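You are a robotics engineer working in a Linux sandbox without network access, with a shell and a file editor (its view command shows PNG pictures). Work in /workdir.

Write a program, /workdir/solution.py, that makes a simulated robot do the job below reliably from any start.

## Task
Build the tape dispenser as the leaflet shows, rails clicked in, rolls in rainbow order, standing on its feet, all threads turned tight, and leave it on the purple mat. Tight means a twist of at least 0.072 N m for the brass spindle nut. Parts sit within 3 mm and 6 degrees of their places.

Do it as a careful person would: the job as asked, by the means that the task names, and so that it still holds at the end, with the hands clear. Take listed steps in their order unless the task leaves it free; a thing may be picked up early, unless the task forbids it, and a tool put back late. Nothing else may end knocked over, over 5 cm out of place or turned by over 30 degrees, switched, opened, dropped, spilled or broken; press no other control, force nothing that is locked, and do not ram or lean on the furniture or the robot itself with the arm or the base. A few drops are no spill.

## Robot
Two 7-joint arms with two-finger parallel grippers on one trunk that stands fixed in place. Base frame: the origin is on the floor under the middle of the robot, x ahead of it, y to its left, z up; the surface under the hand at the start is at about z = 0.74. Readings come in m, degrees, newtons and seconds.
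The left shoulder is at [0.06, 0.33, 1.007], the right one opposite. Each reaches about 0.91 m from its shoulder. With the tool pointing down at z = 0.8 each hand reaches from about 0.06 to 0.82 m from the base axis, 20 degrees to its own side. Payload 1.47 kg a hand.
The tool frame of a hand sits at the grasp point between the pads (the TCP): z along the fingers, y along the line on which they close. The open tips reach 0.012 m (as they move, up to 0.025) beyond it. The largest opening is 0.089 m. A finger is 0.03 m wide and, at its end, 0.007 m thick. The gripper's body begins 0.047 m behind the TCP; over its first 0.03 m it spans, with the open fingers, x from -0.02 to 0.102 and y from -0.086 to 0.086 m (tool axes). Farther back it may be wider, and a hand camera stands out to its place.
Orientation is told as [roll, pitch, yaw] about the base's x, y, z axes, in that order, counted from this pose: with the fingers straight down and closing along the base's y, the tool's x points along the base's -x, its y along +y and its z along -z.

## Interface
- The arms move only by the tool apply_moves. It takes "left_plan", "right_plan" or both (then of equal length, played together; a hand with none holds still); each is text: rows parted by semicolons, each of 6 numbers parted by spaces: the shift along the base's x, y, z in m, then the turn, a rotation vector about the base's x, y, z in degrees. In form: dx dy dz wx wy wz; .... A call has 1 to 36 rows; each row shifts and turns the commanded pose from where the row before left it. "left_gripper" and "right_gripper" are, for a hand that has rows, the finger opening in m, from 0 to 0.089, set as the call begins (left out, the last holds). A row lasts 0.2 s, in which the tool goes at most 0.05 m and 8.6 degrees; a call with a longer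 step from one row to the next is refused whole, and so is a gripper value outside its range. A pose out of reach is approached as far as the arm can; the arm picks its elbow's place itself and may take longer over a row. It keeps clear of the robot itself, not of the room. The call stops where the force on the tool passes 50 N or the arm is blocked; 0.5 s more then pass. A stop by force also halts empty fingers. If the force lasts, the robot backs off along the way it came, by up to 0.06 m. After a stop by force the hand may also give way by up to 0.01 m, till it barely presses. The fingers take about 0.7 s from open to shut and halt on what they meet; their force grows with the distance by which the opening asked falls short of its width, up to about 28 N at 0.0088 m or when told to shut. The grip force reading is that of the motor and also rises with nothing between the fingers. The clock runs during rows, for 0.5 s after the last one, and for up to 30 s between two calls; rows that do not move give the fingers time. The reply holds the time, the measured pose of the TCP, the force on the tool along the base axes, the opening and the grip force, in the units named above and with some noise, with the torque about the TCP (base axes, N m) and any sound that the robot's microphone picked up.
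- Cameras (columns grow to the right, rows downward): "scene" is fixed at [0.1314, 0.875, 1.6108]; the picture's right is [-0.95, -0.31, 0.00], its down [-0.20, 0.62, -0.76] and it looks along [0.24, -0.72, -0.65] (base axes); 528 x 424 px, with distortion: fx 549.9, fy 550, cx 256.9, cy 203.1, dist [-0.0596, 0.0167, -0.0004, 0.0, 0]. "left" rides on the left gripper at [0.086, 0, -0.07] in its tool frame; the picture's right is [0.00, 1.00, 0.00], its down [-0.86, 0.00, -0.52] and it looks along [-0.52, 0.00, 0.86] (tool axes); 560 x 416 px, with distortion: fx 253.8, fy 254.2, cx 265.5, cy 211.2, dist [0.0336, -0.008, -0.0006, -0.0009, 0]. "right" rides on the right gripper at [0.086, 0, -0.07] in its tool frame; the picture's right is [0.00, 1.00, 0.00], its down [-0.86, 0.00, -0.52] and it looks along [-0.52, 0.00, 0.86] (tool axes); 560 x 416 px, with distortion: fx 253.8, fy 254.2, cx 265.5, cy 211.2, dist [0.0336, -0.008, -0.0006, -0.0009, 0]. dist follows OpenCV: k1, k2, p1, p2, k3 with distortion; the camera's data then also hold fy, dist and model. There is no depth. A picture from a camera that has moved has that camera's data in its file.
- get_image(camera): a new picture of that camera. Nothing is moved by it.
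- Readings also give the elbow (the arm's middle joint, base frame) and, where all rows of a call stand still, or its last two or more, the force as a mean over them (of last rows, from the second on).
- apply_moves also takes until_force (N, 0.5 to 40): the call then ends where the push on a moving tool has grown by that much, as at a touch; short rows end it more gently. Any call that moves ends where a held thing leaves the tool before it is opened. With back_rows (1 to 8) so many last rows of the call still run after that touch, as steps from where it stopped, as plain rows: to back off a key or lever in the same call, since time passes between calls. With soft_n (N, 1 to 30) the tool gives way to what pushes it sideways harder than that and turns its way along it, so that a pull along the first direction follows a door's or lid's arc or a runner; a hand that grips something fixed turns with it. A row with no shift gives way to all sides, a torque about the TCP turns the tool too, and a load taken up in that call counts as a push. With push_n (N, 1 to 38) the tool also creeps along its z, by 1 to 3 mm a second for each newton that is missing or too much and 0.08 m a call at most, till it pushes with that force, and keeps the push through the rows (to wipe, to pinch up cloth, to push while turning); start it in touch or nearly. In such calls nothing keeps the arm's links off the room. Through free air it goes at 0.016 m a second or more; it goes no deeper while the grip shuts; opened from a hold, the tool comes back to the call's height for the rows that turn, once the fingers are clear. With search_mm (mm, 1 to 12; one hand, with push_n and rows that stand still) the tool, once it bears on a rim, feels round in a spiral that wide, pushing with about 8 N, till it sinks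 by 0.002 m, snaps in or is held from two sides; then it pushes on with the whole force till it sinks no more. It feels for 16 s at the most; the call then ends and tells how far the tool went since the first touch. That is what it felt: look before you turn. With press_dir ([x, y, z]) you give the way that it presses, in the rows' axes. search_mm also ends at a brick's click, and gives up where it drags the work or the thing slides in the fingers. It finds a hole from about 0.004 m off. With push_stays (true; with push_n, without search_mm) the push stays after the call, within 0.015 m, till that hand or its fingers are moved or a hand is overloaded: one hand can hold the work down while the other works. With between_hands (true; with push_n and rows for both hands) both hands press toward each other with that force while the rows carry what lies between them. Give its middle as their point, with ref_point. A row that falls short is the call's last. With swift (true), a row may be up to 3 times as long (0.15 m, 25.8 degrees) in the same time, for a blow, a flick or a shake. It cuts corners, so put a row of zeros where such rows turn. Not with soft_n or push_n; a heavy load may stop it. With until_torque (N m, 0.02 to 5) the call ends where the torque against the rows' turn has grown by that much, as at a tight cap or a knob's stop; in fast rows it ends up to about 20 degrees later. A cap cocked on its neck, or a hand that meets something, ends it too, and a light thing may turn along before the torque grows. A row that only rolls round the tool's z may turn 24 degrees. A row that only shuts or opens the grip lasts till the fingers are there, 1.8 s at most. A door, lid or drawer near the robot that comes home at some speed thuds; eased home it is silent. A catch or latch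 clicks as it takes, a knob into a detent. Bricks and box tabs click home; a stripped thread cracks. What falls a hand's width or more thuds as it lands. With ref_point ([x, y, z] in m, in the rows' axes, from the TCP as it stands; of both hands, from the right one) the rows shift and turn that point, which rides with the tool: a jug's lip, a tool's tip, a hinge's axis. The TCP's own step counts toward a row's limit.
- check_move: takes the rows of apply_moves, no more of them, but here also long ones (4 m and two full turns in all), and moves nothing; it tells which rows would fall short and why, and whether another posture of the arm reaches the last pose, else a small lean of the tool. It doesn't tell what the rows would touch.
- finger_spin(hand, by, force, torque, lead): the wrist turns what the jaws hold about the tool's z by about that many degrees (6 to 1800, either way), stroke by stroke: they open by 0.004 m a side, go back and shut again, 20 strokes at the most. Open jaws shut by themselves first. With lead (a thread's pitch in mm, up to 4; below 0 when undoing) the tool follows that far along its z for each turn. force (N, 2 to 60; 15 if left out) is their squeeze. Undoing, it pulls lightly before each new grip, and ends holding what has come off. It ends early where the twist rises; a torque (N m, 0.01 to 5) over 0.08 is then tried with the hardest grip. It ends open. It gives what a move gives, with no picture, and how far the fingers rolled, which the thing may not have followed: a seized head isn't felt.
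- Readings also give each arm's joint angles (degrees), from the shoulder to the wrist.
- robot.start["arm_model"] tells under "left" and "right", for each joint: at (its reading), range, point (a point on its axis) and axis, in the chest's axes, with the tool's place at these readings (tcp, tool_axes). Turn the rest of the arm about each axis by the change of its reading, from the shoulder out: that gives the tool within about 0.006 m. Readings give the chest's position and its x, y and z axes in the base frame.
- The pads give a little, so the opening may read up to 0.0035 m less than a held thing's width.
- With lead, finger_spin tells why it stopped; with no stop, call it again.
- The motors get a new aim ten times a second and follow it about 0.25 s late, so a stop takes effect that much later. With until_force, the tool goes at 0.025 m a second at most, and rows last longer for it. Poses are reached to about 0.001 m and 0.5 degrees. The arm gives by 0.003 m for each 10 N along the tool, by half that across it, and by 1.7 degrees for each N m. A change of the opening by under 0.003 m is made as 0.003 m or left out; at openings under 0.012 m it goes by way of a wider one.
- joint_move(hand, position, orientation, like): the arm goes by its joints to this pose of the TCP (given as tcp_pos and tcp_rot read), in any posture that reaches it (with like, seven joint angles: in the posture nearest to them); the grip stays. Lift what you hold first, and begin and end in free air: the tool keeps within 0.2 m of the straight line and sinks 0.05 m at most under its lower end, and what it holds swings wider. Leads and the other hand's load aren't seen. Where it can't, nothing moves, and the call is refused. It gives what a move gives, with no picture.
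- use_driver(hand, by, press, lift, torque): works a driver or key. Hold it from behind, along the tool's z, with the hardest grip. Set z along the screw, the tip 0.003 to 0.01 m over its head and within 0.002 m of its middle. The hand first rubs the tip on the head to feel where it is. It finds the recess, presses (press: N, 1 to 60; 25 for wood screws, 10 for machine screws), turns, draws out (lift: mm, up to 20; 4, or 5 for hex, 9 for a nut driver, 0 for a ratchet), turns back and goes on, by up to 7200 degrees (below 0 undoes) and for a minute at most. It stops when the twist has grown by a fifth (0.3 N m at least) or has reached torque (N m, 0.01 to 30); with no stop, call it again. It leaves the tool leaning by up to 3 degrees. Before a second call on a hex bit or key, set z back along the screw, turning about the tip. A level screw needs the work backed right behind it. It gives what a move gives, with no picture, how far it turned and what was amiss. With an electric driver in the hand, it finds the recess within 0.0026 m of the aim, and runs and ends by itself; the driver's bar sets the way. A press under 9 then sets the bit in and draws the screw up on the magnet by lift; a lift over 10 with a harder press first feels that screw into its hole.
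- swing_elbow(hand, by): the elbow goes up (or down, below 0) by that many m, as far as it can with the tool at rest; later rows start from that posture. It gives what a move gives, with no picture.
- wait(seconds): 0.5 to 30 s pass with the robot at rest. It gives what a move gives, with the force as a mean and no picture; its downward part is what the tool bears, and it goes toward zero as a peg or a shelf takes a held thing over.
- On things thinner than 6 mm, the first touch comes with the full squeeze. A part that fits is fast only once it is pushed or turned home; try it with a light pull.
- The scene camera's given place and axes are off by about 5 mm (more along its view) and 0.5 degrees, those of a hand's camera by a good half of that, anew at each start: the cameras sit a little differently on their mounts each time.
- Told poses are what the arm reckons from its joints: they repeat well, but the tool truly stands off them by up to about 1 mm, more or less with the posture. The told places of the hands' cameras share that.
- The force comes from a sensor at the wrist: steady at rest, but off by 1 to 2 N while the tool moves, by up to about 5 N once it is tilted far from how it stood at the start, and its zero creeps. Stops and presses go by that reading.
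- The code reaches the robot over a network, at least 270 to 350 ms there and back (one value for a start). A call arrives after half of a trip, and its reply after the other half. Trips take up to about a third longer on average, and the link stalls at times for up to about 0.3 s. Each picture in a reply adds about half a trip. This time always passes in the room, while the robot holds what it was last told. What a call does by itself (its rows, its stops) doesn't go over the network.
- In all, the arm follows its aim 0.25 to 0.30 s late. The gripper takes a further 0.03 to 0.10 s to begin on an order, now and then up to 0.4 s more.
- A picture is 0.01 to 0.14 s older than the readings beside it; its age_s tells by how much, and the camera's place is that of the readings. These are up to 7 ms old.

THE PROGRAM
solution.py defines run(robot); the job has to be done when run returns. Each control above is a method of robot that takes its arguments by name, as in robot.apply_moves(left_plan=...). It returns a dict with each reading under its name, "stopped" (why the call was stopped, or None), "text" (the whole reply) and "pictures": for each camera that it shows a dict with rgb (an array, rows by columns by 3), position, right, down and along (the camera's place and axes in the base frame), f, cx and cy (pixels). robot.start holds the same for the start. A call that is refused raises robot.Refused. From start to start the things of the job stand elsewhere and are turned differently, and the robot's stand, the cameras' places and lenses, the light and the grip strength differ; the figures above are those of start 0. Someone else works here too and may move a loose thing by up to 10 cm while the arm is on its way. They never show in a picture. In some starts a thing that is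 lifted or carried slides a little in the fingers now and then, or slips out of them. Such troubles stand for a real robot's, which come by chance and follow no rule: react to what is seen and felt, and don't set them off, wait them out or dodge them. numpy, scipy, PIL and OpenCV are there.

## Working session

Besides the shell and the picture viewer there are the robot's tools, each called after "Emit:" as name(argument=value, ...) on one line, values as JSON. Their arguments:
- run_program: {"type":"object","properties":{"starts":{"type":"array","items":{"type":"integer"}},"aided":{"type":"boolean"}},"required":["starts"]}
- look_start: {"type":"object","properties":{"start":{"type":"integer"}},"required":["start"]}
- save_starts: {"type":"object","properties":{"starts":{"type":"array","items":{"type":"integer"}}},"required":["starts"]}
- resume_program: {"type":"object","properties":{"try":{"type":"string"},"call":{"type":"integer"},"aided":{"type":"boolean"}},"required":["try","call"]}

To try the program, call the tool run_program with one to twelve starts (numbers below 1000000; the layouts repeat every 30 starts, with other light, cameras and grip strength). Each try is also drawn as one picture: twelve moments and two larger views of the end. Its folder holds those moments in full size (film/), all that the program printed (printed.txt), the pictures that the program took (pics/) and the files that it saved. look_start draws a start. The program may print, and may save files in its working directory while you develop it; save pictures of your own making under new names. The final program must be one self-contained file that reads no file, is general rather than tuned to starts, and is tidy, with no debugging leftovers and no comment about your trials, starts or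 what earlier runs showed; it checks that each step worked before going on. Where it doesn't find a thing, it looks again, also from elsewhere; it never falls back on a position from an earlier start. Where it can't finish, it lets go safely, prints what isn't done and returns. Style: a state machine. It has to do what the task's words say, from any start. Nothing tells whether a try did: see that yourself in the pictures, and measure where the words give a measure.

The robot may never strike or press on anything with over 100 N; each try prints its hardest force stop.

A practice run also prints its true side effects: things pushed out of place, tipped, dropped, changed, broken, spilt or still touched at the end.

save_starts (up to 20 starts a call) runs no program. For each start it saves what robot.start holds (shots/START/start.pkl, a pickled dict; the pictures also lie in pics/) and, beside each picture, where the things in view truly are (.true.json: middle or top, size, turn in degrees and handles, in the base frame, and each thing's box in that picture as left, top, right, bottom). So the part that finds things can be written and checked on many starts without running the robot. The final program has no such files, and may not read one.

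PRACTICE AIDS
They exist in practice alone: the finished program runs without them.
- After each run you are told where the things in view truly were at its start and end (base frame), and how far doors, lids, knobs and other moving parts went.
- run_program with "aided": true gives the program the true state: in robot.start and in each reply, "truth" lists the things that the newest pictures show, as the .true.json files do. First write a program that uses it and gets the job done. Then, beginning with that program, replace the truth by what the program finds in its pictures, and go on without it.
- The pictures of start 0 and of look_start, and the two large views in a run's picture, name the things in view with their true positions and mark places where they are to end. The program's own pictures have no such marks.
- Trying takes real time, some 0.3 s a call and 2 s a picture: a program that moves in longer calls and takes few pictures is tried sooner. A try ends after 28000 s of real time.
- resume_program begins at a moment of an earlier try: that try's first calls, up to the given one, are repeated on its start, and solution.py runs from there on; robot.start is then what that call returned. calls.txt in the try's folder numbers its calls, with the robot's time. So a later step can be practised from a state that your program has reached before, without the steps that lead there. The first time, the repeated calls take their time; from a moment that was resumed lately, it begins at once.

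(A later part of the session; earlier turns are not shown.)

```bash
cd /workdir && cat src/g_table.py src/h_hands.py
```

```text
# ---------------------------------------------------------------------------- the table

LEAST_MERIT = 0.68
ELBOW_ROOM = 0.125


class Table:
    """What is known of the mat and of the things on it."""

    def __init__(self):
        self.frame, self.block, self.plate, self.nut, self.spare = Frame(), Block(), Plate(), Nut(), Roll("black")
        self.rails = [Rail(name, hole) for name, hole in zip(("first rail", "second rail"), RAIL_HOLES)]
        self.rolls = [Roll(colour, Pose((0, 0, PLATE_THICK + i * ROLL_HEIGHT))) for i, colour in enumerate(RAINBOW)]
        self.to_fit = self.rails + self.rolls + [self.plate, self.nut]
        self.racked = dict(zip(self.rails, SOCKETS))
        self.mat = np.zeros((0, 2), np.float32)

    @property
    def parts(self):
        return [self.frame, self.block] + self.to_fit + [self.spare]

    @property
    def needed(self):
        """What has to be known for the next step."""
        return [self.frame] + [self.block if part in self.racked else part for part in self.to_fit[:1]]

    def attach(self, part):
        self.to_fit.remove(part)
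        self.frame.attach(part)
        print(f"The {part.name} is on.")

    def at_seat(self, part):
        """Whether a part lies at its seat, or so near above it as the nut does on the end of its thread."""
        if not (part.seat and part.pose and self.frame.pose):
            return False
        off = (self.frame.pose @ part.seat).inverse() @ part.pose
        near = norm(off.p[:2]) < 0.005 and abs(off.p[2]) < (0.012 if part is self.nut else 0.005)
        return near and off.tilt < 12 and (isinstance(part, Round) or abs(off.yaw) < 8)

    def obstacles(self, *but):
        """Points on all known things but these, and on a wall that stands for what is behind the mat."""
        clouds = [part.pose(part.points) for part in self.parts if part.pose and part not in but]
        y, z = np.mgrid[-0.7:0.5:0.015, MAT_TOP:1.02:0.015].reshape(2, -1)
        far = max([self.mat[:, 0].max() + 0.02 if len(self.mat) else 1.0]
                  + [part.pose(part.points)[:, 0].max() + 0.05 for part in self.parts if part.pose])
        return np.vstack(clouds + [np.c_[far + 0.35 * (z - MAT_TOP), y, z]])

    def note_mat(self, view):
        pixels = cv2.findNonZero(view.mat_area())
        if pixels is not None:
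            corners = view.on_level(cv2.convexHull(pixels))[:, :2].astype(np.float32)
            self.mat = cv2.convexHull(np.vstack([self.mat, corners]))[:, 0]

    def inside_mat(self, point):
        """How far a point lies within the mat's edge."""
        return cv2.pointPolygonTest(self.mat, (float(point[0]), float(point[1])), True) if len(self.mat) else -1.0

    def beside_mat(self, view, point):
        """Whether a point lies on the table just beyond the mat's far edge or sides, and not on the leaflet."""
        near = self.inside_mat(point) < 0.005 and self.inside_mat(point - 0.06 * EX) > -0.07
        return near and view.share(point + ring(0.03, 0), "grey") < 0.3

    def free_places(self, wish, arms, *but):
        """Places on the mat, the best first: near a wish, in easy reach of the arms and with room around."""
        grid = np.mgrid[0.2:0.7:0.01, -0.45:0.35:0.01].reshape(2, -1).T
        grid = np.array([(x, y, MAT_TOP) for x, y in grid if self.inside_mat((x, y)) > 0.06]).reshape(-1, 3)
        room = cKDTree(self.obstacles(*but)[:, :2]).query(grid[:, :2])[0]
        room = np.minimum(room, [self.inside_mat(point) + 0.03 for point in grid])
        strain = sum(np.maximum(np.abs(arm.distance(grid) - 0.47) - 0.11, 0) for arm in arms)
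        order = np.argsort(norm(grid - wish) + 10 * strain + 20 * np.maximum(ELBOW_ROOM - room, 0))
        return grid[order[room[order] > 0.06]]

    def place(self, part, pose):
        """Note where a part is, and with it what stands in it or on it."""
        if part is self.block:
            before = part.pose or part.last_seen
            pose = pose.turned(EZ * 180) if before and abs(wrap(pose.yaw - before.yaw)) > 90 else pose
            for rail, socket in self.racked.items():
                rail.pose = pose @ Pose(socket)
        elif part is self.frame:
            for rider in filter(self.at_seat, self.to_fit):
                rider.pose = pose @ part.pose.inverse() @ rider.pose
        part.pose = pose

    def clear_view(self, view, part, level):
        """The view without the other things, as far as they rise above a level."""
        others = [other for other in self.parts if other.pose and other is not part
                  and not (part is self.block and other in self.racked)]
        return view.without(sum((placed(other.shape, other.pose) for other in others), []), level)

    def rate(self, views, part, guess, freedom):
        """How well a part shows about a guess, and its pose there.

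        Less will do for one that has not moved. A slanting one needs something to lean on.
        """
        top = guess(part.points)[:, 2].max()
        merit, pose = part.rate([self.clear_view(view, part, top + 0.004) for view in views], guess, freedom)
        unmoved = guess is part.pose and norm(pose.p - guess.p) < 0.004
        afloat = abs(wrap(pose.tilt, 90)) > 8 and clearance(part.shape, pose, self.obstacles(part)) > 0.01
        if afloat or merit < LEAST_MERIT - 0.1 * unmoved:
            return 0.0, pose
        return merit - 0.07 * (freedom is ADRIFT), pose

    def candidates(self, view, part, height, allowed=None):
        """Poses in which a part may lie so high above the mat: within the mat, or else at the allowed places."""
        clear = self.clear_view(view, part, MAT_TOP + height + 0.02)
        patches = []
        for patch in blobs(clear.mask(part.colour) * clear.free * (1 if allowed else view.mat_area())):
            place = view.on_level(patch[0], MAT_TOP + height)[0]
            if angle_between(view.camera.p - place, EZ) < 50 and (not allowed or allowed(place)):
                patches.append(patch)
        ways = [[rest.raised(height) for rest in rests] for rests in [part.rests] + part.tumbles * part.stray]
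        return sum((search(clear, *part.marks(rests[0]), rests, patches) for rests in ways), [])

    def guesses(self, view, part):
        """Poses in which a part may be, each with the freedom for its fit."""
        poses = self.candidates(view, part, 0.0)
        if not part.stray:
            return [(pose, ON_MAT) for pose in poses]
        poses += self.candidates(view, part, -MAT_THICK, functools.partial(self.beside_mat, view))
        frame, perches = self.frame.pose, []
        if part.seat and frame:
            for height in self.frame.ledges():
                poses += self.candidates(view, part, height, lambda place: norm((place - frame.p)[:2]) < 0.06)
            perches += [frame @ part.seat.raised(z) for z in np.arange(0, part.entry - part.seat.p[2], 0.007)]
        if part in self.rails and self.block.pose:
            perches += [self.block.pose @ Pose(socket) for socket in SOCKETS]
        return list(itertools.product(poses, (ON_MAT, ADRIFT))) + [(pose, PERCHED) for pose in perches]

    def look_alikes(self, part):
        return [other for other in self.parts if other.pose and other is not part and other.colour == part.colour]

    def is_it(self, views, part, pose):
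        """Whether what looks like a part is no other one."""
        gaps = [norm(other.pose(other.anchors[0]) - pose(part.anchors[0])) for other in self.look_alikes(part)]
        return min(gaps, default=1.0) > max(0.01, 0.8 * part.width) and part.is_unmistakable(views, pose)

    def spot(self, views, part):
        """Look for a part all over the last view. Gives the merits and poses of what may be it."""
        rated = [self.rate(views, part, *guess) for guess in self.guesses(views[-1], part)]
        return [(merit, pose) for merit, pose in rated if merit and self.is_it(views, part, pose)]

    def settle(self, part, rated):
        """Take the best of these merits and poses for a part's place. Tells whether any would do."""
        merit, pose = max(rated, key=lambda entry: entry[0], default=(0.0, None))
        if merit:
            self.place(part, pose)
        return merit > 0

    def follow(self, views, part):
        """Measure a part, or find it where it has gone. It counts as lost if neither works."""
        part = self.block if part in self.racked else part
        views = views if part.stray else views[-1:]
        rated = [self.rate(views, part, part.pose, ADRIFT if part.stray else ON_MAT)]
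        if part.stray or not rated[0][0]:
            rated += self.spot(views, part)
        if not self.settle(part, rated):
            part.lose()
            raise Setback(f"the {part.name} is not where it was")

    def refresh(self, view, *but):
        """Notice where the bare mat shows in place of a thing, and look for all that are lost."""
        for part in self.parts:
            if part not in self.racked and part not in but:
                if part.pose and view.share(part.pose(part.points), "mat") > 0.85:
                    part.lose()
                if part.lost:
                    self.settle(part, self.spot([view], part))
# ------------------------------------------------------------------------ the two hands

TRAVEL_GAP = 0.015
EMPTY_HEIGHT = MAT_TOP + 0.155
APPROACH = 0.035
SLID = vec(0.003, 0.0003, 0.003, 0.3, 6, 1)
SLIDES = ((0, 0), (-10, 0), (10, 0), (0, 0.008), (0, 0.016))


def overhead(grasp):
    """The pose, at the height of an empty hand's travel, from which the hand comes down to a grasp."""
    pose = grasp.backed(APPROACH)
    return pose.raised(max(0.0, EMPTY_HEIGHT + 0.002 - lowest(gripper(0.02), pose)))


class Hands:
    """Moving about, looking, taking and putting down."""

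    def __init__(self, robot, table):
        self.link, self.table = Link(robot), table
        self.left, self.right = self.arms = [Arm(self.link, hand) for hand in ("left", "right")]

    def other(self, arm):
        return self.left if arm is self.right else self.right

    def obstacles(self, arm):
        other, points = self.other(arm), self.table.obstacles()
        return np.vstack([points, other.pose(cloud(other.solids(), 0.01))]) if other.bracing else points

    def route(self, arm, goal, opening=None):
        """Go to the goal: with an empty hand high up, with a load no higher than it takes."""
        solids, obstacles = arm.solids(opening or 0.0), self.obstacles(arm)
        step, floor = (0.025, MAT_TOP + arm.load.hover) if arm.load else (0.035, EMPTY_HEIGHT)
        line, heights = arm.line(goal, step), []
        for pose in line:
            lift = floor - lowest(solids, pose)
            if not arm.load or pose in (line[0], line[-1]):
                lift = max(lift, 0.0)
            while clearance(solids, pose.raised(lift), obstacles) < TRAVEL_GAP:
                lift += 0.005
            heights.append(pose.p[2] + lift)
        apart = np.abs(np.arange(len(line))[:, None] - np.arange(len(line)))
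        heights = (np.array(heights) - step * np.maximum(apart - 1, 0)).max(1)
        path = [pose.raised(height - pose.p[2]) for pose, height in zip(line, heights)]
        stopped = arm.go(*path, goal, step=1.42 * step, opening=opening, still=2)
        if not stopped and 0.0025 < norm(arm.pose.p - goal.p) < 0.02:
            arm.target = arm.pose
            stopped = arm.go(goal)
        if stopped or norm(arm.pose.p - goal.p) > 0.004:
            arm.target = arm.pose
            raise Setback(f"the {arm.hand} hand did not get through")

    def parked(self, arm):
        return norm(arm.pose.p - arm.rest.p) < 0.02

    def park(self, arm):
        if not self.parked(arm):
            self.route(arm, arm.rest)
            if arm.twisted and not arm.load:
                with contextlib.suppress(Setback):
                    arm.jump(arm.rest)

    def travel(self, arm, goal, opening=None):
        """Go to the goal once the other hand has made way."""
        if not self.other(arm).bracing:
            self.park(self.other(arm))
        self.route(arm, goal, opening)

    def withdraw(self, arm):
        """Let go of what is not the load, and back out of the work."""
        arm.target, arm.bracing = arm.pose, False
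        if not arm.load:
            if arm.reading("grip_force") > 5 and arm.width > 0.002:
                arm.set_jaws(min(arm.width + 0.012, FULL_OPEN))
            if lowest(arm.solids(), arm.pose) < EMPTY_HEIGHT - 0.01:
                ways = [arm.target.backed(distance) for distance in (0.06, APPROACH)]
                arm.go(max(ways, key=lambda pose: clearance(arm.solids(), pose, self.table.obstacles())), step=0.015)
                if not arm.reaches(overhead(arm.target)):
                    arm.go(Pose(arm.target.p, tool_axes(side_of(arm.target.R))).raised(0.03))

    def unblocked(self, arm, view):
        """The view without the hand's load and without the other hand."""
        other, hidden = self.other(arm), placed(arm.load.shape, arm.held) if arm.load else []
        return view.without(hidden + (placed(other.solids(), other.pose) if other.bracing else []))

    def look(self, arm):
        return self.unblocked(arm, arm.look())

    def easiest(self, arm, poses, side, solids, least_gap=0.001):
        """The pose that is in reach, keeps clear of things and has the camera up and near that side, or None."""
        obstacles, rated = self.obstacles(arm), []
        for pose in poses:
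            gap = min(clearance(solids, near, obstacles) for near in (pose, pose.backed(APPROACH)))
            if gap > least_gap and lowest(BODY, pose) > MAT_TOP + 0.005:
                awkward = abs(arm.side(pose) - side) + 300 * abs(pose.R[2, 1]) - 100 * pose.R[2, 0]
                rated.append((awkward - 10000 * min(gap, 0.01), pose))
        rated.sort(key=lambda entry: entry[0])
        return next((pose for _, pose in rated if arm.reaches(pose, overhead(pose))), None)

    def best_grasp(self, part, sides):
        """The best arm and grasp, or None. sides tells the arms, the best first, and their cameras' best sides."""
        for skew, (arm, side) in itertools.product(part.skews, sides):
            grasp = self.easiest(arm, part.grasps(skew), side, gripper(part.width + part.play))
            if grasp:
                return arm, grasp
        return None

    def choose_grasp(self, part, sides):
        choice = self.best_grasp(part, sides)
        if not choice:
            part.lose()
            raise Setback(f"there is no way to take hold of the {part.name}")
        return choice

    def reach_for(self, arm, part, grasp):
        """Bring the open hand before a part, looking from high and from low until the grasp holds good."""
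        views, low = [], False
        for _ in range(8):
            if low:
                arm.go(overhead(grasp), grasp.backed(APPROACH), step=0.045, still=2)
            else:
                self.travel(arm, overhead(grasp), part.width + part.play)
            views.append(self.look(arm))
            self.table.follow(views[-3:], part)
            self.table.refresh(views[-1], part)
            planned, grasp = grasp, self.choose_grasp(part, [(arm, arm.side(grasp))])[1]
            kept = norm(grasp.p - planned.p) < 0.008 and norm(rotvec_of(grasp.R @ planned.R.T)) < 20
            if kept and arm.target.p[2] - grasp.p[2] < 0.1:
                return grasp
            low = kept
        raise Setback(f"the {part.name} does not keep still")

    def close_on(self, arm, grasp, width, name):
        """Feel the last of the way to a grasp, and shut the fingers on something of that width."""
        arm.go(grasp.backed(APPROACH), still=0)
        if arm.feel(grasp, 8, step=0.005) and norm(arm.pose.p - grasp.p) > 0.004:
            raise Setback(f"the fingers met something at the {name}")
        arm.set_jaws(0.0)
        if abs(arm.width - width) > 0.003:
            raise Setback(f"the {name} is not between the fingers")

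    def take(self, arm, part, grasp):
        grasp = self.reach_for(arm, part, grasp)
        self.table.racked.pop(part, None)
        part.lose()
        self.close_on(arm, grasp, part.width, part.name)
        grip = Pose(arm.pose.p, grasp.R).inverse() @ part.last_seen
        arm.seize(part, grip.shifted(-EY * grip(part.pivot)[1]))
        arm.go(arm.target.raised(0.01), step=0.005, still=0)

    def gauge(self, arm, view):
        """Measure how the load sits in the fingers: as it was taken, unless it has clearly slid."""
        part, guess, closing = arm.load, view.tool @ arm.grip, view.tool.R[:, 1]
        options = dict(axes=np.c_[np.cross(closing, guess.axis), closing, guess.axis], pivot=part.pivot)
        best = fit([view], part.shape, guess, part.slack, **options)
        starts = [guess.turned(closing * angle, guess(part.pivot)).raised(-drop) for angle, drop in SLIDES]
        slid = max((fit([view], part.shape, start, SLID, reaches=(14, 8, 5, 3, 2, 1.5), **options) for start in starts),
                   key=lambda match: match.merit(20))
        if slid.merit(20) > best.merit(20) + 0.08:
            best = slid
        if best.merit(20) < 0.55:
            raise Setback(f"the {part.name} cannot be made out in the fingers")
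        arm.grip = view.tool.inverse() @ best.pose

    def put_down(self, arm, goal=None):
        """Carry the load over the goal, if one is given, feel for the mat and let go."""
        if goal:
            self.travel(arm, goal.raised(MAT_TOP + arm.load.hover - lowest(arm.solids(), goal)))
        arm.feel(arm.target.raised(MAT_TOP - 0.005 - lowest(arm.solids(), arm.target)), 4)
        arm.release(arm.load.play)
        self.withdraw(arm)

    def push_over(self, arm, part):
        """Lay a flat part down that stands on an edge. Tells whether there was room for that."""
        top = vec(*part.pose(part.anchors[0])[:2], part.pose(part.points)[:, 2].max() - 0.012)
        solids, obstacles = gripper(0.0), self.table.obstacles(part)
        for way in sorted((part.pose.axis, -part.pose.axis), key=lambda way: -self.table.inside_mat(top + 0.05 * way)):
            starts = [pinch(top - 0.035 * way, tool_axes(bearing(way) + side), 0.0, 0.0) for side in (0, 90, 180, 270)]
            starts = [start for start in starts if clearance(solids, start.shifted(0.05 * way), obstacles) > 0.01]
            start = self.easiest(arm, starts, 0, solids, 0.005)
            if start:
                self.travel(arm, overhead(start), 0.0)
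                part.lose()
                arm.go(start.backed(APPROACH), still=0)
                if not arm.feel(start, 6, step=0.005):
                    arm.feel(start.shifted(0.05 * way), 6, step=0.004)
                self.withdraw(arm)
                return True
        return False

    def tune_camera(self, arm):
        """Refine where the camera sits on the hand from two opposite views of the frame."""
        frame, views = self.table.frame, []
        for side in (-90, 90):
            self.travel(arm, arm.facing(frame.pose((0, 0, 0.185)), side), FULL_OPEN)
            views.append(self.look(arm))
            self.table.follow(views, frame)
        views = [view.without(placed(frame.loose, frame.pose)) for view in views]
        match, pose = calibrate(views, frame.firm, frame.pose)
        if match.merit(200) < 0.7:
            raise Setback(f"the {arm.hand} camera's pictures of the frame do not agree")
        arm.mount, arm.tuned = match.pose, True
        self.table.place(frame, Pose((*pose.p[:2], MAT_TOP), pose.R))
```

```bash
cd /workdir && cat src/i_steps.py
```

```text
# -------------------------------------------------------------------- the state machine

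# From where to look, as an offset and the camera's side: over the mat, and around where a thing was lost.
OVER_MAT = ((0, 0.2, 0), (0, -0.2, 0), (0, 0, 0), (0.1, 0.2, 60), (0.1, -0.2, -60),
            (-0.1, 0.25, -60), (-0.1, -0.25, 60), (0, 0.38, 0), (0, -0.38, 0))
AROUND = ((0.07, 0, 0), (0, 0, 0), (0, 0.1, 70), (0, -0.1, -70), (0.14, 0, 0), (-0.1, 0, 0))
# Where else to feel for a seat, in mm: across the fingers, which is less sure, and along their closing line.
NEAR_MISSES = ((0, 0), (1.5, 0), (-1.5, 0), (0, 1.5), (0, -1.5), (3, 0), (-3, 0))
NUT_TORQUE = 0.125
STROKE = 270
MOST_VISITS = 20
# A fit to a picture that shows too little may fail in its arithmetic. That is a setback like any other.
TROUBLES = (Setback, ValueError, cv2.error)


class State(enum.Enum):
    WAKE = enum.auto()         # find how the cameras sit, and bring the elbows up
    SURVEY = enum.auto()       # look for what is needed and not known
    MOVE_FRAME = enum.auto()   # stand the frame where both hands can work on it
    LAY_FLAT = enum.auto()     # push over an end plate that has fallen on its edge
    FETCH = enum.auto()        # take the next part
    SET_DOWN = enum.auto()     # put down a part that cannot be fitted as it is held
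    FIT = enum.auto()          # put the part on the frame
    CONFIRM = enum.auto()      # see that it lies on its seat
    BRACE = enum.auto()        # hold the frame with the left hand
    TIGHTEN = enum.auto()      # screw the nut tight with the right hand
    STAND = enum.auto()        # turn the dispenser onto its feet
    INSPECT = enum.auto()      # see that it stands on the mat
    RECOVER = enum.auto()      # back out after a setback
    GIVE_UP = enum.auto()      # let go safely and tell what is not done
    END = enum.auto()


class Builder:
    """Each state is a method of the same name. It gives the next state, or None for whatever is next to do."""

    def __init__(self, robot):
        self.table = Table()
        self.hands = Hands(robot, self.table)
        self.link, self.frame = self.hands.link, self.table.frame
        self.left, self.right = self.hands.arms
        self.approved, self.chance = None, np.random.default_rng(0)

    def run(self, state=State.WAKE):
        visits = collections.Counter()
        while state is not State.END:
            try:
                state = getattr(self, state.name.lower())() or self.next_state()
            except TROUBLES as setback:
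                print(f"Setback: {setback}.")
                state = State.RECOVER
            visits[state, len(self.table.to_fit)] += 1
            if visits[state, len(self.table.to_fit)] > MOST_VISITS:
                state = State.GIVE_UP

    @property
    def carrier(self):
        return next((arm for arm in self.hands.arms if arm.load), None)

    def next_state(self):
        """The first thing that is still to do."""
        table, part = self.table, next(iter(self.table.to_fit), None)
        if any(thing.lost for thing in table.needed):
            return State.SURVEY
        if self.carrier:
            return State.MOVE_FRAME if self.frame.held else State.FIT if self.seating(self.carrier) else State.SET_DOWN
        if self.frame.pose.tilt > 45:
            return State.INSPECT
        if part in table.rolls + [table.plate] and table.at_seat(part):
            return State.CONFIRM
        if part is table.plate and abs(part.pose.tilt - 90) < 8:
            return State.LAY_FLAT
        if self.left.bracing:
            return State.STAND if not part else State.TIGHTEN if table.at_seat(part) else State.FETCH
        if not self.well_placed():
            return State.MOVE_FRAME
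        return State.BRACE if not part or (part is table.nut and self.nut_is_ready()) else State.FETCH

    # Looking around

    def wake(self):
        for arm in self.hands.arms:
            view = arm.view(self.link.robot.start["pictures"][arm.hand])
            arm.mount = calibrate([view])[0].pose
            self.table.note_mat(view)
        for arm in self.hands.arms:
            arm.jump(arm.rest.raised(0.03))
            arm.go(arm.rest)

    def lookouts(self):
        """Poses from which to search: around where a needed thing was lost, then all over the mat."""
        area = self.table.mat if len(self.table.mat) else [arm.rest.p[:2] + (0.15, 0) for arm in self.hands.arms]
        low, high = np.min(area, 0), np.max(area, 0)
        lost = [part for part in self.table.needed if part.lost and part.last_seen]
        rounds = [(part.last_seen(part.anchors[0])[:2], AROUND) for part in lost]
        for centre, offsets in rounds + [((low + high) / 2, OVER_MAT)]:
            for dx, dy, side in offsets:
                camera = vec(*np.clip(centre + (dx, dy) + self.chance.uniform(-0.02, 0.02, 2), low, high), 1.02)
                yield Pose(camera - 0.06 * turn(EZ * side) @ EX, tool_axes(side, 17))

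    def survey(self):
        table = self.table
        wanted = [part for part in table.parts if part in table.needed or not part.last_seen]
        for lookout in self.lookouts():
            arms = [arm for arm in self.hands.arms if not arm.bracing and arm.reaches(lookout)]
            if arms:
                arm = min(arms, key=lambda arm: arm.distance(lookout.p) + 0.1 * self.hands.parked(arm) - bool(arm.load))
                with contextlib.suppress(Setback):
                    self.hands.travel(arm, lookout, None if arm.load else FULL_OPEN)
                view = self.hands.look(arm)
                table.note_mat(view)
                table.refresh(view)
                if not any(part.lost for part in wanted):
                    return
        for part in table.needed:
            if part.lost:
                for other in set(table.look_alikes(part)) - set(table.racked):
                    other.lose()
                raise Setback(f"the {part.name} is nowhere to be seen")

    # Where the frame stands

    def workable(self, pose, margin):
        """Whether both hands can build on a frame that stands so, and the left one can tip it."""
        table, grasp, path = self.table, self.frame.rails_grasp(pose), self.frame.tipping(pose)
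        obstacles = table.obstacles(self.frame, *table.to_fit)
        tools = [grasp.backed(0.08), grasp.backed(0.04), grasp] + [step @ pose.inverse() @ grasp for step in path[6::6]]
        return (0.28 < self.right.distance(pose.p) < 0.65 - margin and self.left.distance(pose.p) < 0.64 - margin
                and min(table.inside_mat(point) for point in path[-1](FOOTPRINT)) > 0.015 + margin
                and min(clearance(ENVELOPE, step, obstacles) for step in path[::6]) > 0.012 + margin
                and min(clearance(gripper(FULL_OPEN), tool, obstacles) for tool in tools) > 0.01 + margin
                and self.left.reaches(*tools))

    def well_placed(self):
        """Whether the frame stands at a workable place, or has only been nudged from one."""
        pose, before = self.frame.pose, self.approved
        if before and norm(pose.p - before.p) < 0.008 and abs(wrap(pose.yaw - before.yaw)) < 5:
            return True
        self.approved = pose if self.workable(pose, 0.0) else None
        return self.approved is not None

    def work_place(self):
        """A workable place for the frame near where it is."""
        here = self.frame.pose or self.frame.last_seen
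        for point in self.table.free_places(here.p, self.hands.arms, self.frame)[:300]:
            for off in (20, 5, 35):
                place = Pose(point, turn(EZ * (self.left.kinematics.heading(Pose(point)) + off)))
                if self.workable(place, 0.012):
                    return place
        raise Setback("there is no free place for the frame")

    def move_frame(self):
        frame, place = self.frame, self.work_place()
        if not frame.held:
            arms = sorted(self.hands.arms, key=lambda arm: arm.distance(frame.pose.p) - 0.1 * (arm is self.right))
            arm, grasp = self.hands.choose_grasp(frame, [(arm, wrap(frame.pose.yaw - place.yaw) / 2) for arm in arms])
            self.hands.take(arm, frame, grasp)
        self.hands.put_down(self.carrier, place @ self.carrier.grip.inverse())
        self.approved = place

    # Bringing a part to the frame

    def lay_flat(self):
        """Push over the end plate, which has come to stand on an edge, or first make room for that."""
        if not any(self.hands.push_over(arm, self.table.plate) for arm in (self.right, self.left)):
            return State.MOVE_FRAME

    def fetch(self):
        part = self.table.to_fit[0]

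        def effort(arm):
            stretch = max(arm.distance(part.pose.p), arm.distance(self.frame.pose.p))
            return stretch + 0.04 * self.hands.parked(arm) + (part is self.table.nut and arm is self.left)

        sides = [(arm, self.fitting_side(arm, part)) for arm in sorted(self.hands.arms, key=effort) if not arm.bracing]
        off = part.pose(part.points) - self.frame.pose.p
        crowded = norm(off[:, :2]).min() < ELBOW_ROOM - 0.01 and off[:, 2].min() < PLATE_THICK / 2
        if crowded and not self.left.bracing and not self.hands.best_grasp(part, sides):
            return State.MOVE_FRAME
        arm, grasp = self.hands.choose_grasp(part, sides)
        if arm.tuned:
            self.hands.take(arm, part, grasp)
        else:
            self.hands.tune_camera(arm)

    def fitting_side(self, arm, part):
        """The side of its heading on which the arm best has its camera to fit a part."""
        off = self.frame.pose.yaw - arm.kinematics.heading(self.frame.pose)
        if part is self.table.nut:
            return STROKE / 2
        return wrap(off + bearing(part.seat.p)) if part in self.table.rails else wrap(off, 180)

    def seating(self, arm):
        """The load's pose at its seat, in the frame's own frame; None if it cannot be fitted as it is held."""
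        part, pose = arm.load, self.frame.pose
        if abs(arm.skew) > part.most_skew or (part is self.table.nut and not self.left.bracing):
            return None
        point = vec(*part.seat.p[:2], max(part.seat.p[2], min(part.entry, 0.08)))
        tools = [pose @ Pose(point, turn(EZ * spin)) @ arm.grip.inverse() for spin in part.spins]
        tool = self.hands.easiest(arm, tools, self.fitting_side(arm, part), gripper(part.width + 0.008))
        return tool and Pose(part.seat.p, pose.R.T @ tool.R @ arm.grip.R)

    def set_down(self):
        """Put the load on a free place, as nearly as it goes in the way in which it is best taken."""
        arm = self.carrier
        part, solids = arm.load, arm.solids(arm.width + arm.load.play)
        places = self.table.free_places(arm.held.p, self.hands.arms)
        if part is self.table.nut and arm is self.right and self.frame.pose:
            places = [point for point in self.table.free_places(arm.held.p, [arm]) if self.is_handy(point, 0.015)]
        lean = np.clip(arm.skew - np.copysign(part.laid_tilt, arm.skew), -20, 45)
        for point in places[:100:4]:
            tools = [arm.facing(point, side, lean) for side in (-90, 90)]
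            tools = [tool.shifted(point - (tool @ arm.grip)(part.anchors[0])) for tool in tools]
            tools = [tool.raised(MAT_TOP - lowest(solids, tool)) for tool in tools]
            goal = self.hands.easiest(arm, tools, arm.side(arm.target), solids, 0.01)
            if goal:
                return self.hands.put_down(arm, goal)
        raise Setback(f"there is no free place for the {part.name}")

    # Fitting the parts

    def fit(self):
        """Hold the load over its seat, measure it and the frame, and put it on."""
        arm, frame = self.carrier, self.frame
        part, seat, planned = arm.load, self.seating(arm), frame.pose

        def over(height):
            return frame.pose @ seat.raised(height - seat.p[2]) @ arm.grip.inverse()

        hover = over(part.entry + 0.016)
        self.hands.travel(arm, hover.shifted(-part.standoff * turn(EZ * side_of(hover.R)) @ EX))
        view = arm.look()
        self.hands.gauge(arm, view)
        self.table.follow([self.hands.unblocked(arm, view)], frame)
        if norm(over(part.entry + 0.016).p - hover.p) < 0.01 and abs(wrap(frame.pose.yaw - planned.yaw)) < 10:
            arm.go(over(part.entry + 0.016), over(part.entry + 0.008), step=0.02, still=0)
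            ways = {Rail: self.fit_rail, Roll: self.fit_roll, Plate: self.fit_plate, Nut: self.fit_nut}
            ways[type(part)](arm, part, over)

    def insert(self, arm, over, start, goal, within, force, step):
        """Feel the load down from one height toward another until it gets below a third."""
        for miss in NEAR_MISSES:
            offset = turn(EZ * side_of(arm.target.R)) @ vec(*miss, 0) / 1000
            arm.aim(over(start).shifted(offset), arm.grip.p)
            arm.feel(over(goal).shifted(offset), force, step)
            if arm.held.p[2] - MAT_TOP < within:
                return
            arm.go(over(start).shifted(offset), step=0.005, still=0)
        raise Setback(f"the {arm.load.name} does not go on")

    def press(self, arm, travel):
        """Press down step by step until something snaps. The fingers may sink by so much at most."""
        touch = arm.target
        for depth in np.arange(0.006, 0.03, 0.002):
            arm.go(touch.raised(-depth), step=0.002)
            sunk = touch.p[2] - arm.pose.p[2]
            if "snap" in self.link.sounds or sunk > travel or arm.reading("wrist_force")[2] > 38:
                break
        arm.go(touch.raised(-sunk), step=0.004, still=0)

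    def fit_rail(self, arm, rail, over):
        """Push it home by its shaft or, where the fingers slide on that, by its upper shoulder."""
        self.link.sounds = ""
        self.insert(arm, over, rail.entry + 0.003, RAIL_SEAT - 0.001, 0.009, 8, 0.0015)
        self.press(arm, 0.004)
        arm.release(0.008)
        if "snap" not in self.link.sounds and abs(arm.skew) < 10:
            arm.go(Pose((*arm.target.p[:2], MAT_TOP + SPINDLE_SHOULDER + 0.003 + tip_reach(0.008)), arm.target.R))
            arm.set_jaws(0.0)
            self.press(arm, 0.007)
            arm.set_jaws(0.02)
        if "snap" not in self.link.sounds:
            raise Setback(f"the {rail.name} has not clicked in")
        self.table.attach(rail)

    def fit_roll(self, arm, roll, over):
        deepest = SPINDLE_TOP - 0.043 - (over(0).p[2] - MAT_TOP)
        self.insert(arm, over, SPINDLE_TOP - 0.015, max(roll.seat.p[2] + 0.001, deepest), 0.112, 5, 0.004)
        arm.release(0.008)
        roll.pose = self.frame.pose @ roll.seat

    def fit_plate(self, arm, plate, over):
        self.insert(arm, over, SPINDLE_TOP - 0.006, SPINDLE_SHOULDER - 0.003, 0.124, 5, 0.0015)
        arm.release(plate.play)
        plate.pose = self.frame.pose @ plate.seat

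    def confirm(self):
        """See from above that the part lies on its seat."""
        table, frame, part = self.table, self.frame, self.table.to_fit[0]
        arm = min(self.hands.arms, key=lambda arm: norm(arm.pose.p - frame.pose.p))
        self.hands.travel(arm, Pose(frame.pose((0, 0, 0.195)), tool_axes(side_of(arm.target.R))))
        views = [self.hands.look(arm)]
        if not (table.settle(part, [table.rate(views, part, frame.pose @ part.seat, PERCHED)]) and table.at_seat(part)):
            part.lose()
            raise Setback(f"the {part.name} is not on its seat")
        table.attach(part)
        table.follow(views, frame)

    # The nut

    def is_handy(self, point, margin=0.0):
        """Whether the right hand gets to a point on the mat while the left one braces the frame."""
        off = self.frame.pose.inverse()(point)
        return min(-0.05 - off[1], norm(off[:2]) - 0.12, 0.66 - self.right.distance(point)) > margin

    def nut_is_ready(self):
        """Whether the nut is on the spindle, or stands upright in a handy place."""
        nut = self.table.nut
        return self.table.at_seat(nut) or (self.is_handy(nut.pose.p) and nut.pose.tilt < 15)

    def brace(self):
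        """Hold the frame by both rails, so that it does not turn with the nut."""
        arm, frame = self.left, self.frame
        for distance in (0.08, APPROACH):
            planned = frame.rails_grasp(frame.pose)
            if distance > APPROACH:
                self.hands.travel(arm, planned.backed(distance), FULL_OPEN)
            else:
                arm.go(planned.backed(0.08), planned.backed(distance), step=0.02, still=2)
            self.table.follow([self.hands.look(arm)], frame)
            if norm(frame.rails_grasp(frame.pose).p - planned.p) > 0.008 or not self.well_placed():
                raise Setback("the frame is not where it was")
        self.hands.close_on(arm, frame.rails_grasp(frame.pose), RAILS_WIDTH, "pair of rails")
        arm.bracing = True

    def fit_nut(self, arm, nut, over):
        self.insert(arm, over, SPINDLE_TOP + 0.003, SPINDLE_TOP - 0.007, SPINDLE_TOP - 0.0015, 3, 0.001)
        arm.screw(arm.side(arm.target) + STROKE / 2, 8, 0.0015, arm.held.p)
        if not arm.feel(arm.target.raised(0.006), 4, step=0.001):
            raise Setback("the nut has not caught the thread")
        arm.release(0.01)
        nut.pose = nut.last_seen

    def regrip(self, arm, nut):
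        """Turn the open hand back, and take the nut anew."""
        def grasp():
            point = nut.seat.p + EZ * (0.003 + tip_reach(nut.width))
            return Pose(self.frame.pose(point), tool_axes(side_of(arm.target.R)))

        if norm(arm.target.p - grasp().p) > 0.015:
            self.hands.travel(arm, arm.facing(overhead(grasp()).p, STROKE / 2), nut.width + 0.01)
            self.table.follow([self.hands.look(arm)], self.frame)
        arm.go(grasp(), step=0.01, opening=nut.width + 0.01, still=3)
        arm.screw(arm.side(arm.target) - STROKE / 2, 23.5)
        arm.set_jaws(0.0)
        if abs(arm.width - nut.width) > 0.003:
            nut.lose()
            raise Setback("the nut is not between the fingers")

    def tighten(self):
        arm, nut = self.right, self.table.nut
        for _ in range(12):
            self.regrip(arm, nut)
            idle = arm.reading("torque")[2]
            if arm.screw(STROKE, 5, NUT_PITCH * STROKE / 360, until_torque=0.06) and self.twist(arm, idle):
                self.table.attach(nut)
                return self.hands.withdraw(arm)
            if abs(self.left.width - RAILS_WIDTH) > 0.004:
                raise Setback("the rails have slipped out of the left hand")
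        raise Setback("the nut does not get tight")

    def twist(self, arm, idle):
        """Turn on by degrees. Tells whether the nut bears the wanted torque in two readings at rest."""
        before = 0.0
        for _ in range(20):
            arm.play([arm.target.turned(-EZ)] * 4)
            torque = arm.reading("torque")[2] - idle
            if torque >= NUT_TORQUE and before >= NUT_TORQUE - 0.03:
                return True
            before = torque
        return False

    # Onto its feet

    def stand(self):
        arm, frame = self.left, self.frame
        self.hands.park(self.right)
        path, arm.bracing = frame.tipping(frame.pose), False
        arm.seize(frame, arm.pose.inverse() @ frame.pose)
        arm.go(*[step @ arm.grip.inverse() for step in path], step=0.02)
        self.hands.put_down(arm)

    def inspect(self):
        """The dispenser has been seen on its feet. See that these are on the mat, and clear the hands."""
        for arm in self.hands.arms:
            self.hands.park(arm)
        if min(self.table.inside_mat(point) for point in self.frame.pose(FOOTPRINT)) > 0:
            print("Done: the dispenser stands on its feet on the mat.")
        else:
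            print("Not done: the dispenser is built and on its feet, but not wholly on the mat.")
        return State.END

    # When something goes wrong

    def recover(self):
        self.hands.withdraw(self.right)
        if not (self.left.bracing and self.right.load and self.frame.pose):
            self.hands.withdraw(self.left)
        for arm in self.hands.arms:
            if arm.twisted and not (arm.load or arm.bracing):
                self.hands.park(arm)

    def give_up(self):
        """Let go of everything on the mat, clear the hands and tell what is missing."""
        with contextlib.suppress(*TROUBLES):
            if self.carrier:
                self.set_down()
        with contextlib.suppress(*TROUBLES):
            if self.carrier:
                self.hands.put_down(self.carrier)
        for step, arm in itertools.product((self.hands.withdraw, self.hands.park), (self.right, self.left)):
            with contextlib.suppress(*TROUBLES):
                step(arm)
        missing = [f"fit the {part.name}" for part in self.table.to_fit] + ["see the dispenser stand on its feet"]
        print(f"Not done: {', '.join(missing)}.")
        return State.END


def run(robot):
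    Builder(robot).run()
```

Emit:
run_program(starts=[60,61,62,63,64,65])

```text
start 60: the program ran to its end; ended at 705 s after 302 calls; force stops 0; side effects: none; picture: runs/033_start60/film.png
truly, at the start (base frame, m): purple mat top [0.386, -0.177, 0.752], turned -88.0 degrees; dispenser frame middle [0.432, -0.179, 0.822], turned -88.0 degrees; red washi roll middle [0.386, -0.042, 0.759], turned 92.0 degrees; orange washi roll middle [0.465, 0.101, 0.759], turned 92.0 degrees; yellow washi roll middle [0.38, 0.098, 0.759], turned 92.0 degrees; green washi roll middle [0.471, -0.039, 0.759], turned 92.0 degrees; teal washi roll middle [0.468, 0.031, 0.759], turned 92.0 degrees; blue washi roll middle [0.377, 0.167, 0.759], turned 92.0 degrees; purple washi roll middle [0.462, 0.171, 0.759], turned 92.0 degrees; end plate middle [0.389, -0.36, 0.758], turned -88.0 degrees; tape rail middle [0.511, -0.395, 0.819], turned 92.0 degrees; tape rail middle [0.513, -0.45, 0.819], turned 92.0 degrees; brass spindle nut middle [0.404, -0.477, 0.759], turned 92.0 degrees; black washi roll middle [0.383, 0.028, 0.759], turned 92.0 degrees; purple project board middle [0.386, -0.177, 0.764], turned -88.0 degrees; dispenser leaflet middle [0.761, -0.065, 0.873], turned -102.0 degrees
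truly, at the end (base frame, m): purple mat top [0.387, -0.177, 0.752], turned -88.0 degrees; dispenser frame middle [0.391, -0.195, 0.779], turned -10.0 degrees; red washi roll middle [0.42, -0.154, 0.781], turned 146.0 degrees; orange washi roll middle [0.412, -0.166, 0.781], turned 146.0 degrees; yellow washi roll middle [0.403, -0.178, 0.781], turned -50.0 degrees; green washi roll middle [0.394, -0.19, 0.781], turned 145.0 degrees; teal washi roll middle [0.385, -0.203, 0.781], turned 145.0 degrees; blue washi roll middle [0.377, -0.215, 0.781], turned -40.0 degrees; purple washi roll middle [0.368, -0.227, 0.781], turned 145.0 degrees; end plate middle [0.359, -0.24, 0.779], turned 63.0 degrees; tape rail middle [0.42, -0.212, 0.767], turned 144.0 degrees; tape rail middle [0.366, -0.173, 0.767], turned 144.0 degrees; brass spindle nut middle [0.351, -0.251, 0.782], turned 144.0 degrees; purple project board middle [0.387, -0.177, 0.764], turned -88.0 degrees; letter b peg middle [0.528, -0.763, 0.764], turned -180.0 degrees; letter e peg middle [0.57, -0.742, 0.764], turned 0.0 degrees
42 The first rail is on.
58 The second rail is on.
75 The red roll is on.
91 The orange roll is on.
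108 The yellow roll is on.
124 The green roll is on.
141 The teal roll is on.
157 The blue roll is on.
174 The purple roll is on.
197 The end plate is on.
214 Setback: the nut slipped out of the fingers.
290 The nut is on.
302 Done: the dispenser stands on its feet on the mat.

start 61: the program ran to its end; ended at 663 s after 278 calls; force stops 0; side effects: none; picture: runs/033_start61/film.png
truly, at the start (base frame, m): purple mat top [0.419, -0.203, 0.752], turned -90.0 degrees; dispenser frame middle [0.464, -0.206, 0.822], turned -90.0 degrees; red washi roll middle [0.424, -0.068, 0.759], turned 90.0 degrees; orange washi roll middle [0.509, 0.072, 0.759], turned 90.0 degrees; yellow washi roll middle [0.424, 0.072, 0.759], turned 90.0 degrees; green washi roll middle [0.509, -0.068, 0.759], turned 90.0 degrees; teal washi roll middle [0.509, 0.002, 0.759], turned 90.0 degrees; blue washi roll middle [0.423, 0.142, 0.759], turned 90.0 degrees; purple washi roll middle [0.508, 0.142, 0.759], turned 90.0 degrees; end plate middle [0.415, -0.386, 0.758], turned -90.0 degrees; tape rail middle [0.535, -0.425, 0.819], turned 90.0 degrees; tape rail middle [0.535, -0.481, 0.819], turned 90.0 degrees; brass spindle nut middle [0.425, -0.503, 0.759], turned 90.0 degrees; black washi roll middle [0.424, 0.002, 0.759], turned 90.0 degrees; purple project board middle [0.419, -0.203, 0.764], turned -90.0 degrees; dispenser leaflet middle [0.757, -0.121, 0.873], turned -90.0 degrees
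truly, at the end (base frame, m): purple mat top [0.419, -0.203, 0.752], turned -90.0 degrees; dispenser frame middle [0.338, -0.182, 0.779], turned 4.0 degrees; red washi roll middle [0.36, -0.136, 0.781], turned 156.0 degrees; orange washi roll middle [0.354, -0.15, 0.781], turned 156.0 degrees; yellow washi roll middle [0.347, -0.163, 0.781], turned 160.0 degrees; green washi roll middle [0.341, -0.177, 0.781], turned 155.0 degrees; teal washi roll middle [0.334, -0.19, 0.781], turned 156.0 degrees; blue washi roll middle [0.328, -0.204, 0.781], turned 172.0 degrees; purple washi roll middle [0.321, -0.217, 0.781], turned -27.0 degrees; end plate middle [0.315, -0.232, 0.779], turned 72.0 degrees; tape rail middle [0.37, -0.193, 0.767], turned 155.0 degrees; tape rail middle [0.31, -0.165, 0.767], turned 155.0 degrees; brass spindle nut middle [0.309, -0.244, 0.782], turned 155.0 degrees; purple project board middle [0.419, -0.203, 0.764], turned -90.0 degrees; letter b peg middle [0.528, -0.763, 0.764], turned -180.0 degrees; letter e peg middle [0.57, -0.742, 0.764], turned 0.0 degrees
39 The first rail is on.
55 The second rail is on.
73 The red roll is on.
90 The orange roll is on.
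106 The yellow roll is on.
123 The green roll is on.
141 The teal roll is on.
157 The blue roll is on.
178 The purple roll is on.
196 The end plate is on.
266 The nut is on.
278 Done: the dispenser stands on its feet on the mat.

start 62: the program ran to its end; ended at 700 s after 291 calls; force stops 0; side effects: none; picture: runs/033_start62/film.png
truly, at the start (base frame, m): purple mat top [0.493, -0.088, 0.752], turned -89.0 degrees; dispenser frame middle [0.538, -0.09, 0.822], turned -89.0 degrees; red washi roll middle [0.495, 0.047, 0.759], turned 91.0 degrees; orange washi roll middle [0.577, 0.188, 0.759], turned 91.0 degrees; yellow washi roll middle [0.492, 0.187, 0.759], turned 91.0 degrees; green washi roll middle [0.58, 0.048, 0.759], turned 91.0 degrees; teal washi roll middle [0.579, 0.118, 0.759], turned 91.0 degrees; blue washi roll middle [0.491, 0.257, 0.759], turned 91.0 degrees; purple washi roll middle [0.576, 0.258, 0.759], turned 91.0 degrees; end plate middle [0.492, -0.271, 0.758], turned -89.0 degrees; tape rail middle [0.612, -0.308, 0.819], turned 91.0 degrees; tape rail middle [0.614, -0.364, 0.819], turned 91.0 degrees; brass spindle nut middle [0.504, -0.388, 0.759], turned 91.0 degrees; black washi roll middle [0.494, 0.117, 0.759], turned 91.0 degrees; purple project board middle [0.493, -0.088, 0.764], turned -89.0 degrees
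truly, at the end (base frame, m): purple mat top [0.493, -0.088, 0.752], turned -89.0 degrees; dispenser frame middle [0.452, -0.101, 0.779], turned 4.0 degrees; red washi roll middle [0.478, -0.057, 0.781], turned 150.0 degrees; orange washi roll middle [0.47, -0.07, 0.781], turned 157.0 degrees; yellow washi roll middle [0.463, -0.083, 0.781], turned 172.0 degrees; green washi roll middle [0.455, -0.096, 0.781], turned 150.0 degrees; teal washi roll middle [0.447, -0.109, 0.781], turned 156.0 degrees; blue washi roll middle [0.44, -0.122, 0.781], turned -35.0 degrees; purple washi roll middle [0.432, -0.135, 0.781], turned 159.0 degrees; end plate middle [0.424, -0.149, 0.779], turned 67.0 degrees; tape rail middle [0.482, -0.115, 0.767], turned 149.0 degrees; tape rail middle [0.426, -0.081, 0.767], turned 149.0 degrees; brass spindle nut middle [0.417, -0.16, 0.782], turned 150.0 degrees; letter b peg middle [0.628, -0.613, 0.764], turned -180.0 degrees; letter o peg middle [0.628, -0.655, 0.764], turned -90.0 degrees; letter e peg middle [0.67, -0.592, 0.764], turned 0.0 degrees
43 The first rail is on.
61 The second rail is on.
79 The red roll is on.
101 The orange roll is on.
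117 The yellow roll is on.
135 The green roll is on.
151 The teal roll is on.
168 The blue roll is on.
185 The purple roll is on.
204 The end plate is on.
228 Setback: the nut has not caught the thread.
281 The nut is on.
291 Done: the dispenser stands on its feet on the mat.

start 63: the program ran to its end; ended at 680 s after 302 calls; force stops 0; side effects: none; picture: runs/033_start63/film.png
truly, at the start (base frame, m): purple mat top [0.51, -0.136, 0.752], turned -91.0 degrees; dispenser frame middle [0.555, -0.139, 0.822], turned -91.0 degrees; red washi roll middle [0.517, -0.001, 0.759], turned 89.0 degrees; orange washi roll middle [0.604, 0.138, 0.759], turned 89.0 degrees; yellow washi roll middle [0.519, 0.139, 0.759], turned 89.0 degrees; green washi roll middle [0.602, -0.002, 0.759], turned 89.0 degrees; teal washi roll middle [0.603, 0.068, 0.759], turned 89.0 degrees; blue washi roll middle [0.52, 0.209, 0.759], turned 89.0 degrees; purple washi roll middle [0.605, 0.208, 0.759], turned 89.0 degrees; end plate middle [0.503, -0.319, 0.758], turned -91.0 degrees; tape rail middle [0.622, -0.359, 0.819], turned 89.0 degrees; tape rail middle [0.622, -0.415, 0.819], turned 89.0 degrees; brass spindle nut middle [0.511, -0.436, 0.759], turned 89.0 degrees; purple project board middle [0.51, -0.136, 0.764], turned -91.0 degrees; black washi roll middle [0.518, 0.069, 0.759], turned 89.0 degrees
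truly, at the end (base frame, m): purple mat top [0.51, -0.136, 0.752], turned -91.0 degrees; dispenser frame middle [0.419, -0.12, 0.779], turned 51.0 degrees; red washi roll middle [0.433, -0.071, 0.781], turned -20.0 degrees; orange washi roll middle [0.428, -0.086, 0.781], turned -17.0 degrees; yellow washi roll middle [0.424, -0.1, 0.781], turned -17.0 degrees; green washi roll middle [0.42, -0.114, 0.781], turned 171.0 degrees; teal washi roll middle [0.416, -0.129, 0.781], turned -17.0 degrees; blue washi roll middle [0.412, -0.143, 0.78], turned -17.0 degrees; purple washi roll middle [0.408, -0.158, 0.78], turned -17.0 degrees; end plate middle [0.403, -0.173, 0.779], turned 82.0 degrees; tape rail middle [0.451, -0.126, 0.767], turned 164.0 degrees; tape rail middle [0.388, -0.108, 0.767], turned 164.0 degrees; brass spindle nut middle [0.4, -0.186, 0.781], turned 164.0 degrees; purple project board middle [0.51, -0.136, 0.764], turned -91.0 degrees
45 The first rail is on.
78 The second rail is on.
95 The red roll is on.
118 The orange roll is on.
134 The yellow roll is on.
150 The green roll is on.
166 The teal roll is on.
183 The blue roll is on.
204 The purple roll is on.
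222 The end plate is on.
292 The nut is on.
302 Done: the dispenser stands on its feet on the mat.

start 64: the program ran to its end; ended at 644 s after 276 calls; force stops 0; side effects: none; picture: runs/033_start64/film.png
truly, at the start (base frame, m): purple mat top [0.402, -0.011, 0.752], turned -90.0 degrees; dispenser frame middle [0.447, -0.014, 0.822], turned -90.0 degrees; red washi roll middle [0.407, 0.124, 0.759], turned 90.0 degrees; orange washi roll middle [0.492, 0.264, 0.759], turned 90.0 degrees; yellow washi roll middle [0.407, 0.264, 0.759], turned 90.0 degrees; green washi roll middle [0.492, 0.124, 0.759], turned 90.0 degrees; teal washi roll middle [0.492, 0.194, 0.759], turned 90.0 degrees; blue washi roll middle [0.407, 0.334, 0.759], turned 90.0 degrees; purple washi roll middle [0.492, 0.334, 0.759], turned 90.0 degrees; end plate middle [0.397, -0.194, 0.758], turned -90.0 degrees; tape rail middle [0.517, -0.234, 0.819], turned 90.0 degrees; tape rail middle [0.517, -0.29, 0.819], turned 90.0 degrees; brass spindle nut middle [0.407, -0.311, 0.759], turned 90.0 degrees; black washi roll middle [0.407, 0.194, 0.759], turned 90.0 degrees; purple project board middle [0.402, -0.011, 0.764], turned -90.0 degrees; dispenser leaflet middle [0.76, -0.104, 0.873], turned -87.0 degrees
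truly, at the end (base frame, m): purple mat top [0.402, -0.011, 0.752], turned -90.0 degrees; dispenser frame middle [0.45, -0.014, 0.779], turned 143.0 degrees; red washi roll middle [0.449, 0.037, 0.781], turned 0.0 degrees; orange washi roll middle [0.449, 0.022, 0.781], turned 1.0 degrees; yellow washi roll middle [0.45, 0.007, 0.781], turned 1.0 degrees; green washi roll middle [0.45, -0.008, 0.781], turned 1.0 degrees; teal washi roll middle [0.45, -0.023, 0.781], turned 1.0 degrees; blue washi roll middle [0.45, -0.038, 0.781], turned 1.0 degrees; purple washi roll middle [0.451, -0.053, 0.781], turned 1.0 degrees; end plate middle [0.451, -0.069, 0.779], turned 90.0 degrees; tape rail middle [0.483, -0.01, 0.767], turned -179.0 degrees; tape rail middle [0.417, -0.011, 0.767], turned -179.0 degrees; brass spindle nut middle [0.451, -0.082, 0.782], turned -179.0 degrees; black washi roll middle [0.407, 0.194, 0.759], turned 90.0 degrees
28 The first rail is on.
44 The second rail is on.
72 The red roll is on.
88 The orange roll is on.
104 The yellow roll is on.
120 The green roll is on.
137 The teal roll is on.
154 The blue roll is on.
170 The purple roll is on.
195 The end plate is on.
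266 The nut is on.
276 Done: the dispenser stands on its feet on the mat.

start 65: the program ran to its end; ended at 628 s after 262 calls; force stops 0; side effects: none; picture: runs/033_start65/film.png
truly, at the start (base frame, m): purple mat top [0.394, -0.038, 0.752], turned -93.0 degrees; dispenser frame middle [0.438, -0.043, 0.822], turned -93.0 degrees; red washi roll middle [0.405, 0.097, 0.759], turned 87.0 degrees; orange washi roll middle [0.497, 0.232, 0.759], turned 87.0 degrees; yellow washi roll middle [0.412, 0.237, 0.759], turned 87.0 degrees; green washi roll middle [0.49, 0.093, 0.759], turned 87.0 degrees; teal washi roll middle [0.494, 0.162, 0.759], turned 87.0 degrees; blue washi roll middle [0.416, 0.306, 0.759], turned 87.0 degrees; purple washi roll middle [0.5, 0.302, 0.759], turned 87.0 degrees; end plate middle [0.379, -0.22, 0.758], turned -93.0 degrees; tape rail middle [0.497, -0.265, 0.819], turned 87.0 degrees; tape rail middle [0.495, -0.321, 0.819], turned 87.0 degrees; brass spindle nut middle [0.384, -0.338, 0.759], turned 87.0 degrees; black washi roll middle [0.409, 0.167, 0.759], turned 87.0 degrees; purple project board middle [0.394, -0.038, 0.764], turned -93.0 degrees; dispenser leaflet middle [0.75, -0.052, 0.873], turned -100.0 degrees
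truly, at the end (base frame, m): purple mat top [0.394, -0.038, 0.752], turned -93.0 degrees; dispenser frame middle [0.438, -0.041, 0.779], turned 86.0 degrees; red washi roll middle [0.441, 0.01, 0.781], turned -4.0 degrees; orange washi roll middle [0.44, -0.005, 0.781], turned -3.0 degrees; yellow washi roll middle [0.439, -0.02, 0.781], turned -3.0 degrees; green washi roll middle [0.438, -0.035, 0.781], turned -4.0 degrees; teal washi roll middle [0.437, -0.05, 0.781], turned -4.0 degrees; blue washi roll middle [0.437, -0.065, 0.781], turned -3.0 degrees; purple washi roll middle [0.436, -0.08, 0.78], turned -3.0 degrees; end plate middle [0.435, -0.096, 0.779], turned 96.0 degrees; tape rail middle [0.471, -0.04, 0.767], turned 178.0 degrees; tape rail middle [0.405, -0.036, 0.767], turned 177.0 degrees; brass spindle nut middle [0.434, -0.109, 0.781], turned 177.0 degrees; letter b peg middle [0.528, -0.613, 0.764], turned -180.0 degrees; letter e peg middle [0.57, -0.592, 0.764], turned 0.0 degrees; letter o peg middle [0.528, -0.655, 0.764], turned -90.0 degrees
29 The first rail is on.
45 The second rail is on.
61 The red roll is on.
82 The orange roll is on.
99 The yellow roll is on.
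117 The green roll is on.
133 The teal roll is on.
149 The blue roll is on.
165 The purple roll is on.
183 The end plate is on.
252 The nut is on.
262 Done: the dispenser stands on its feet on the mat.
```

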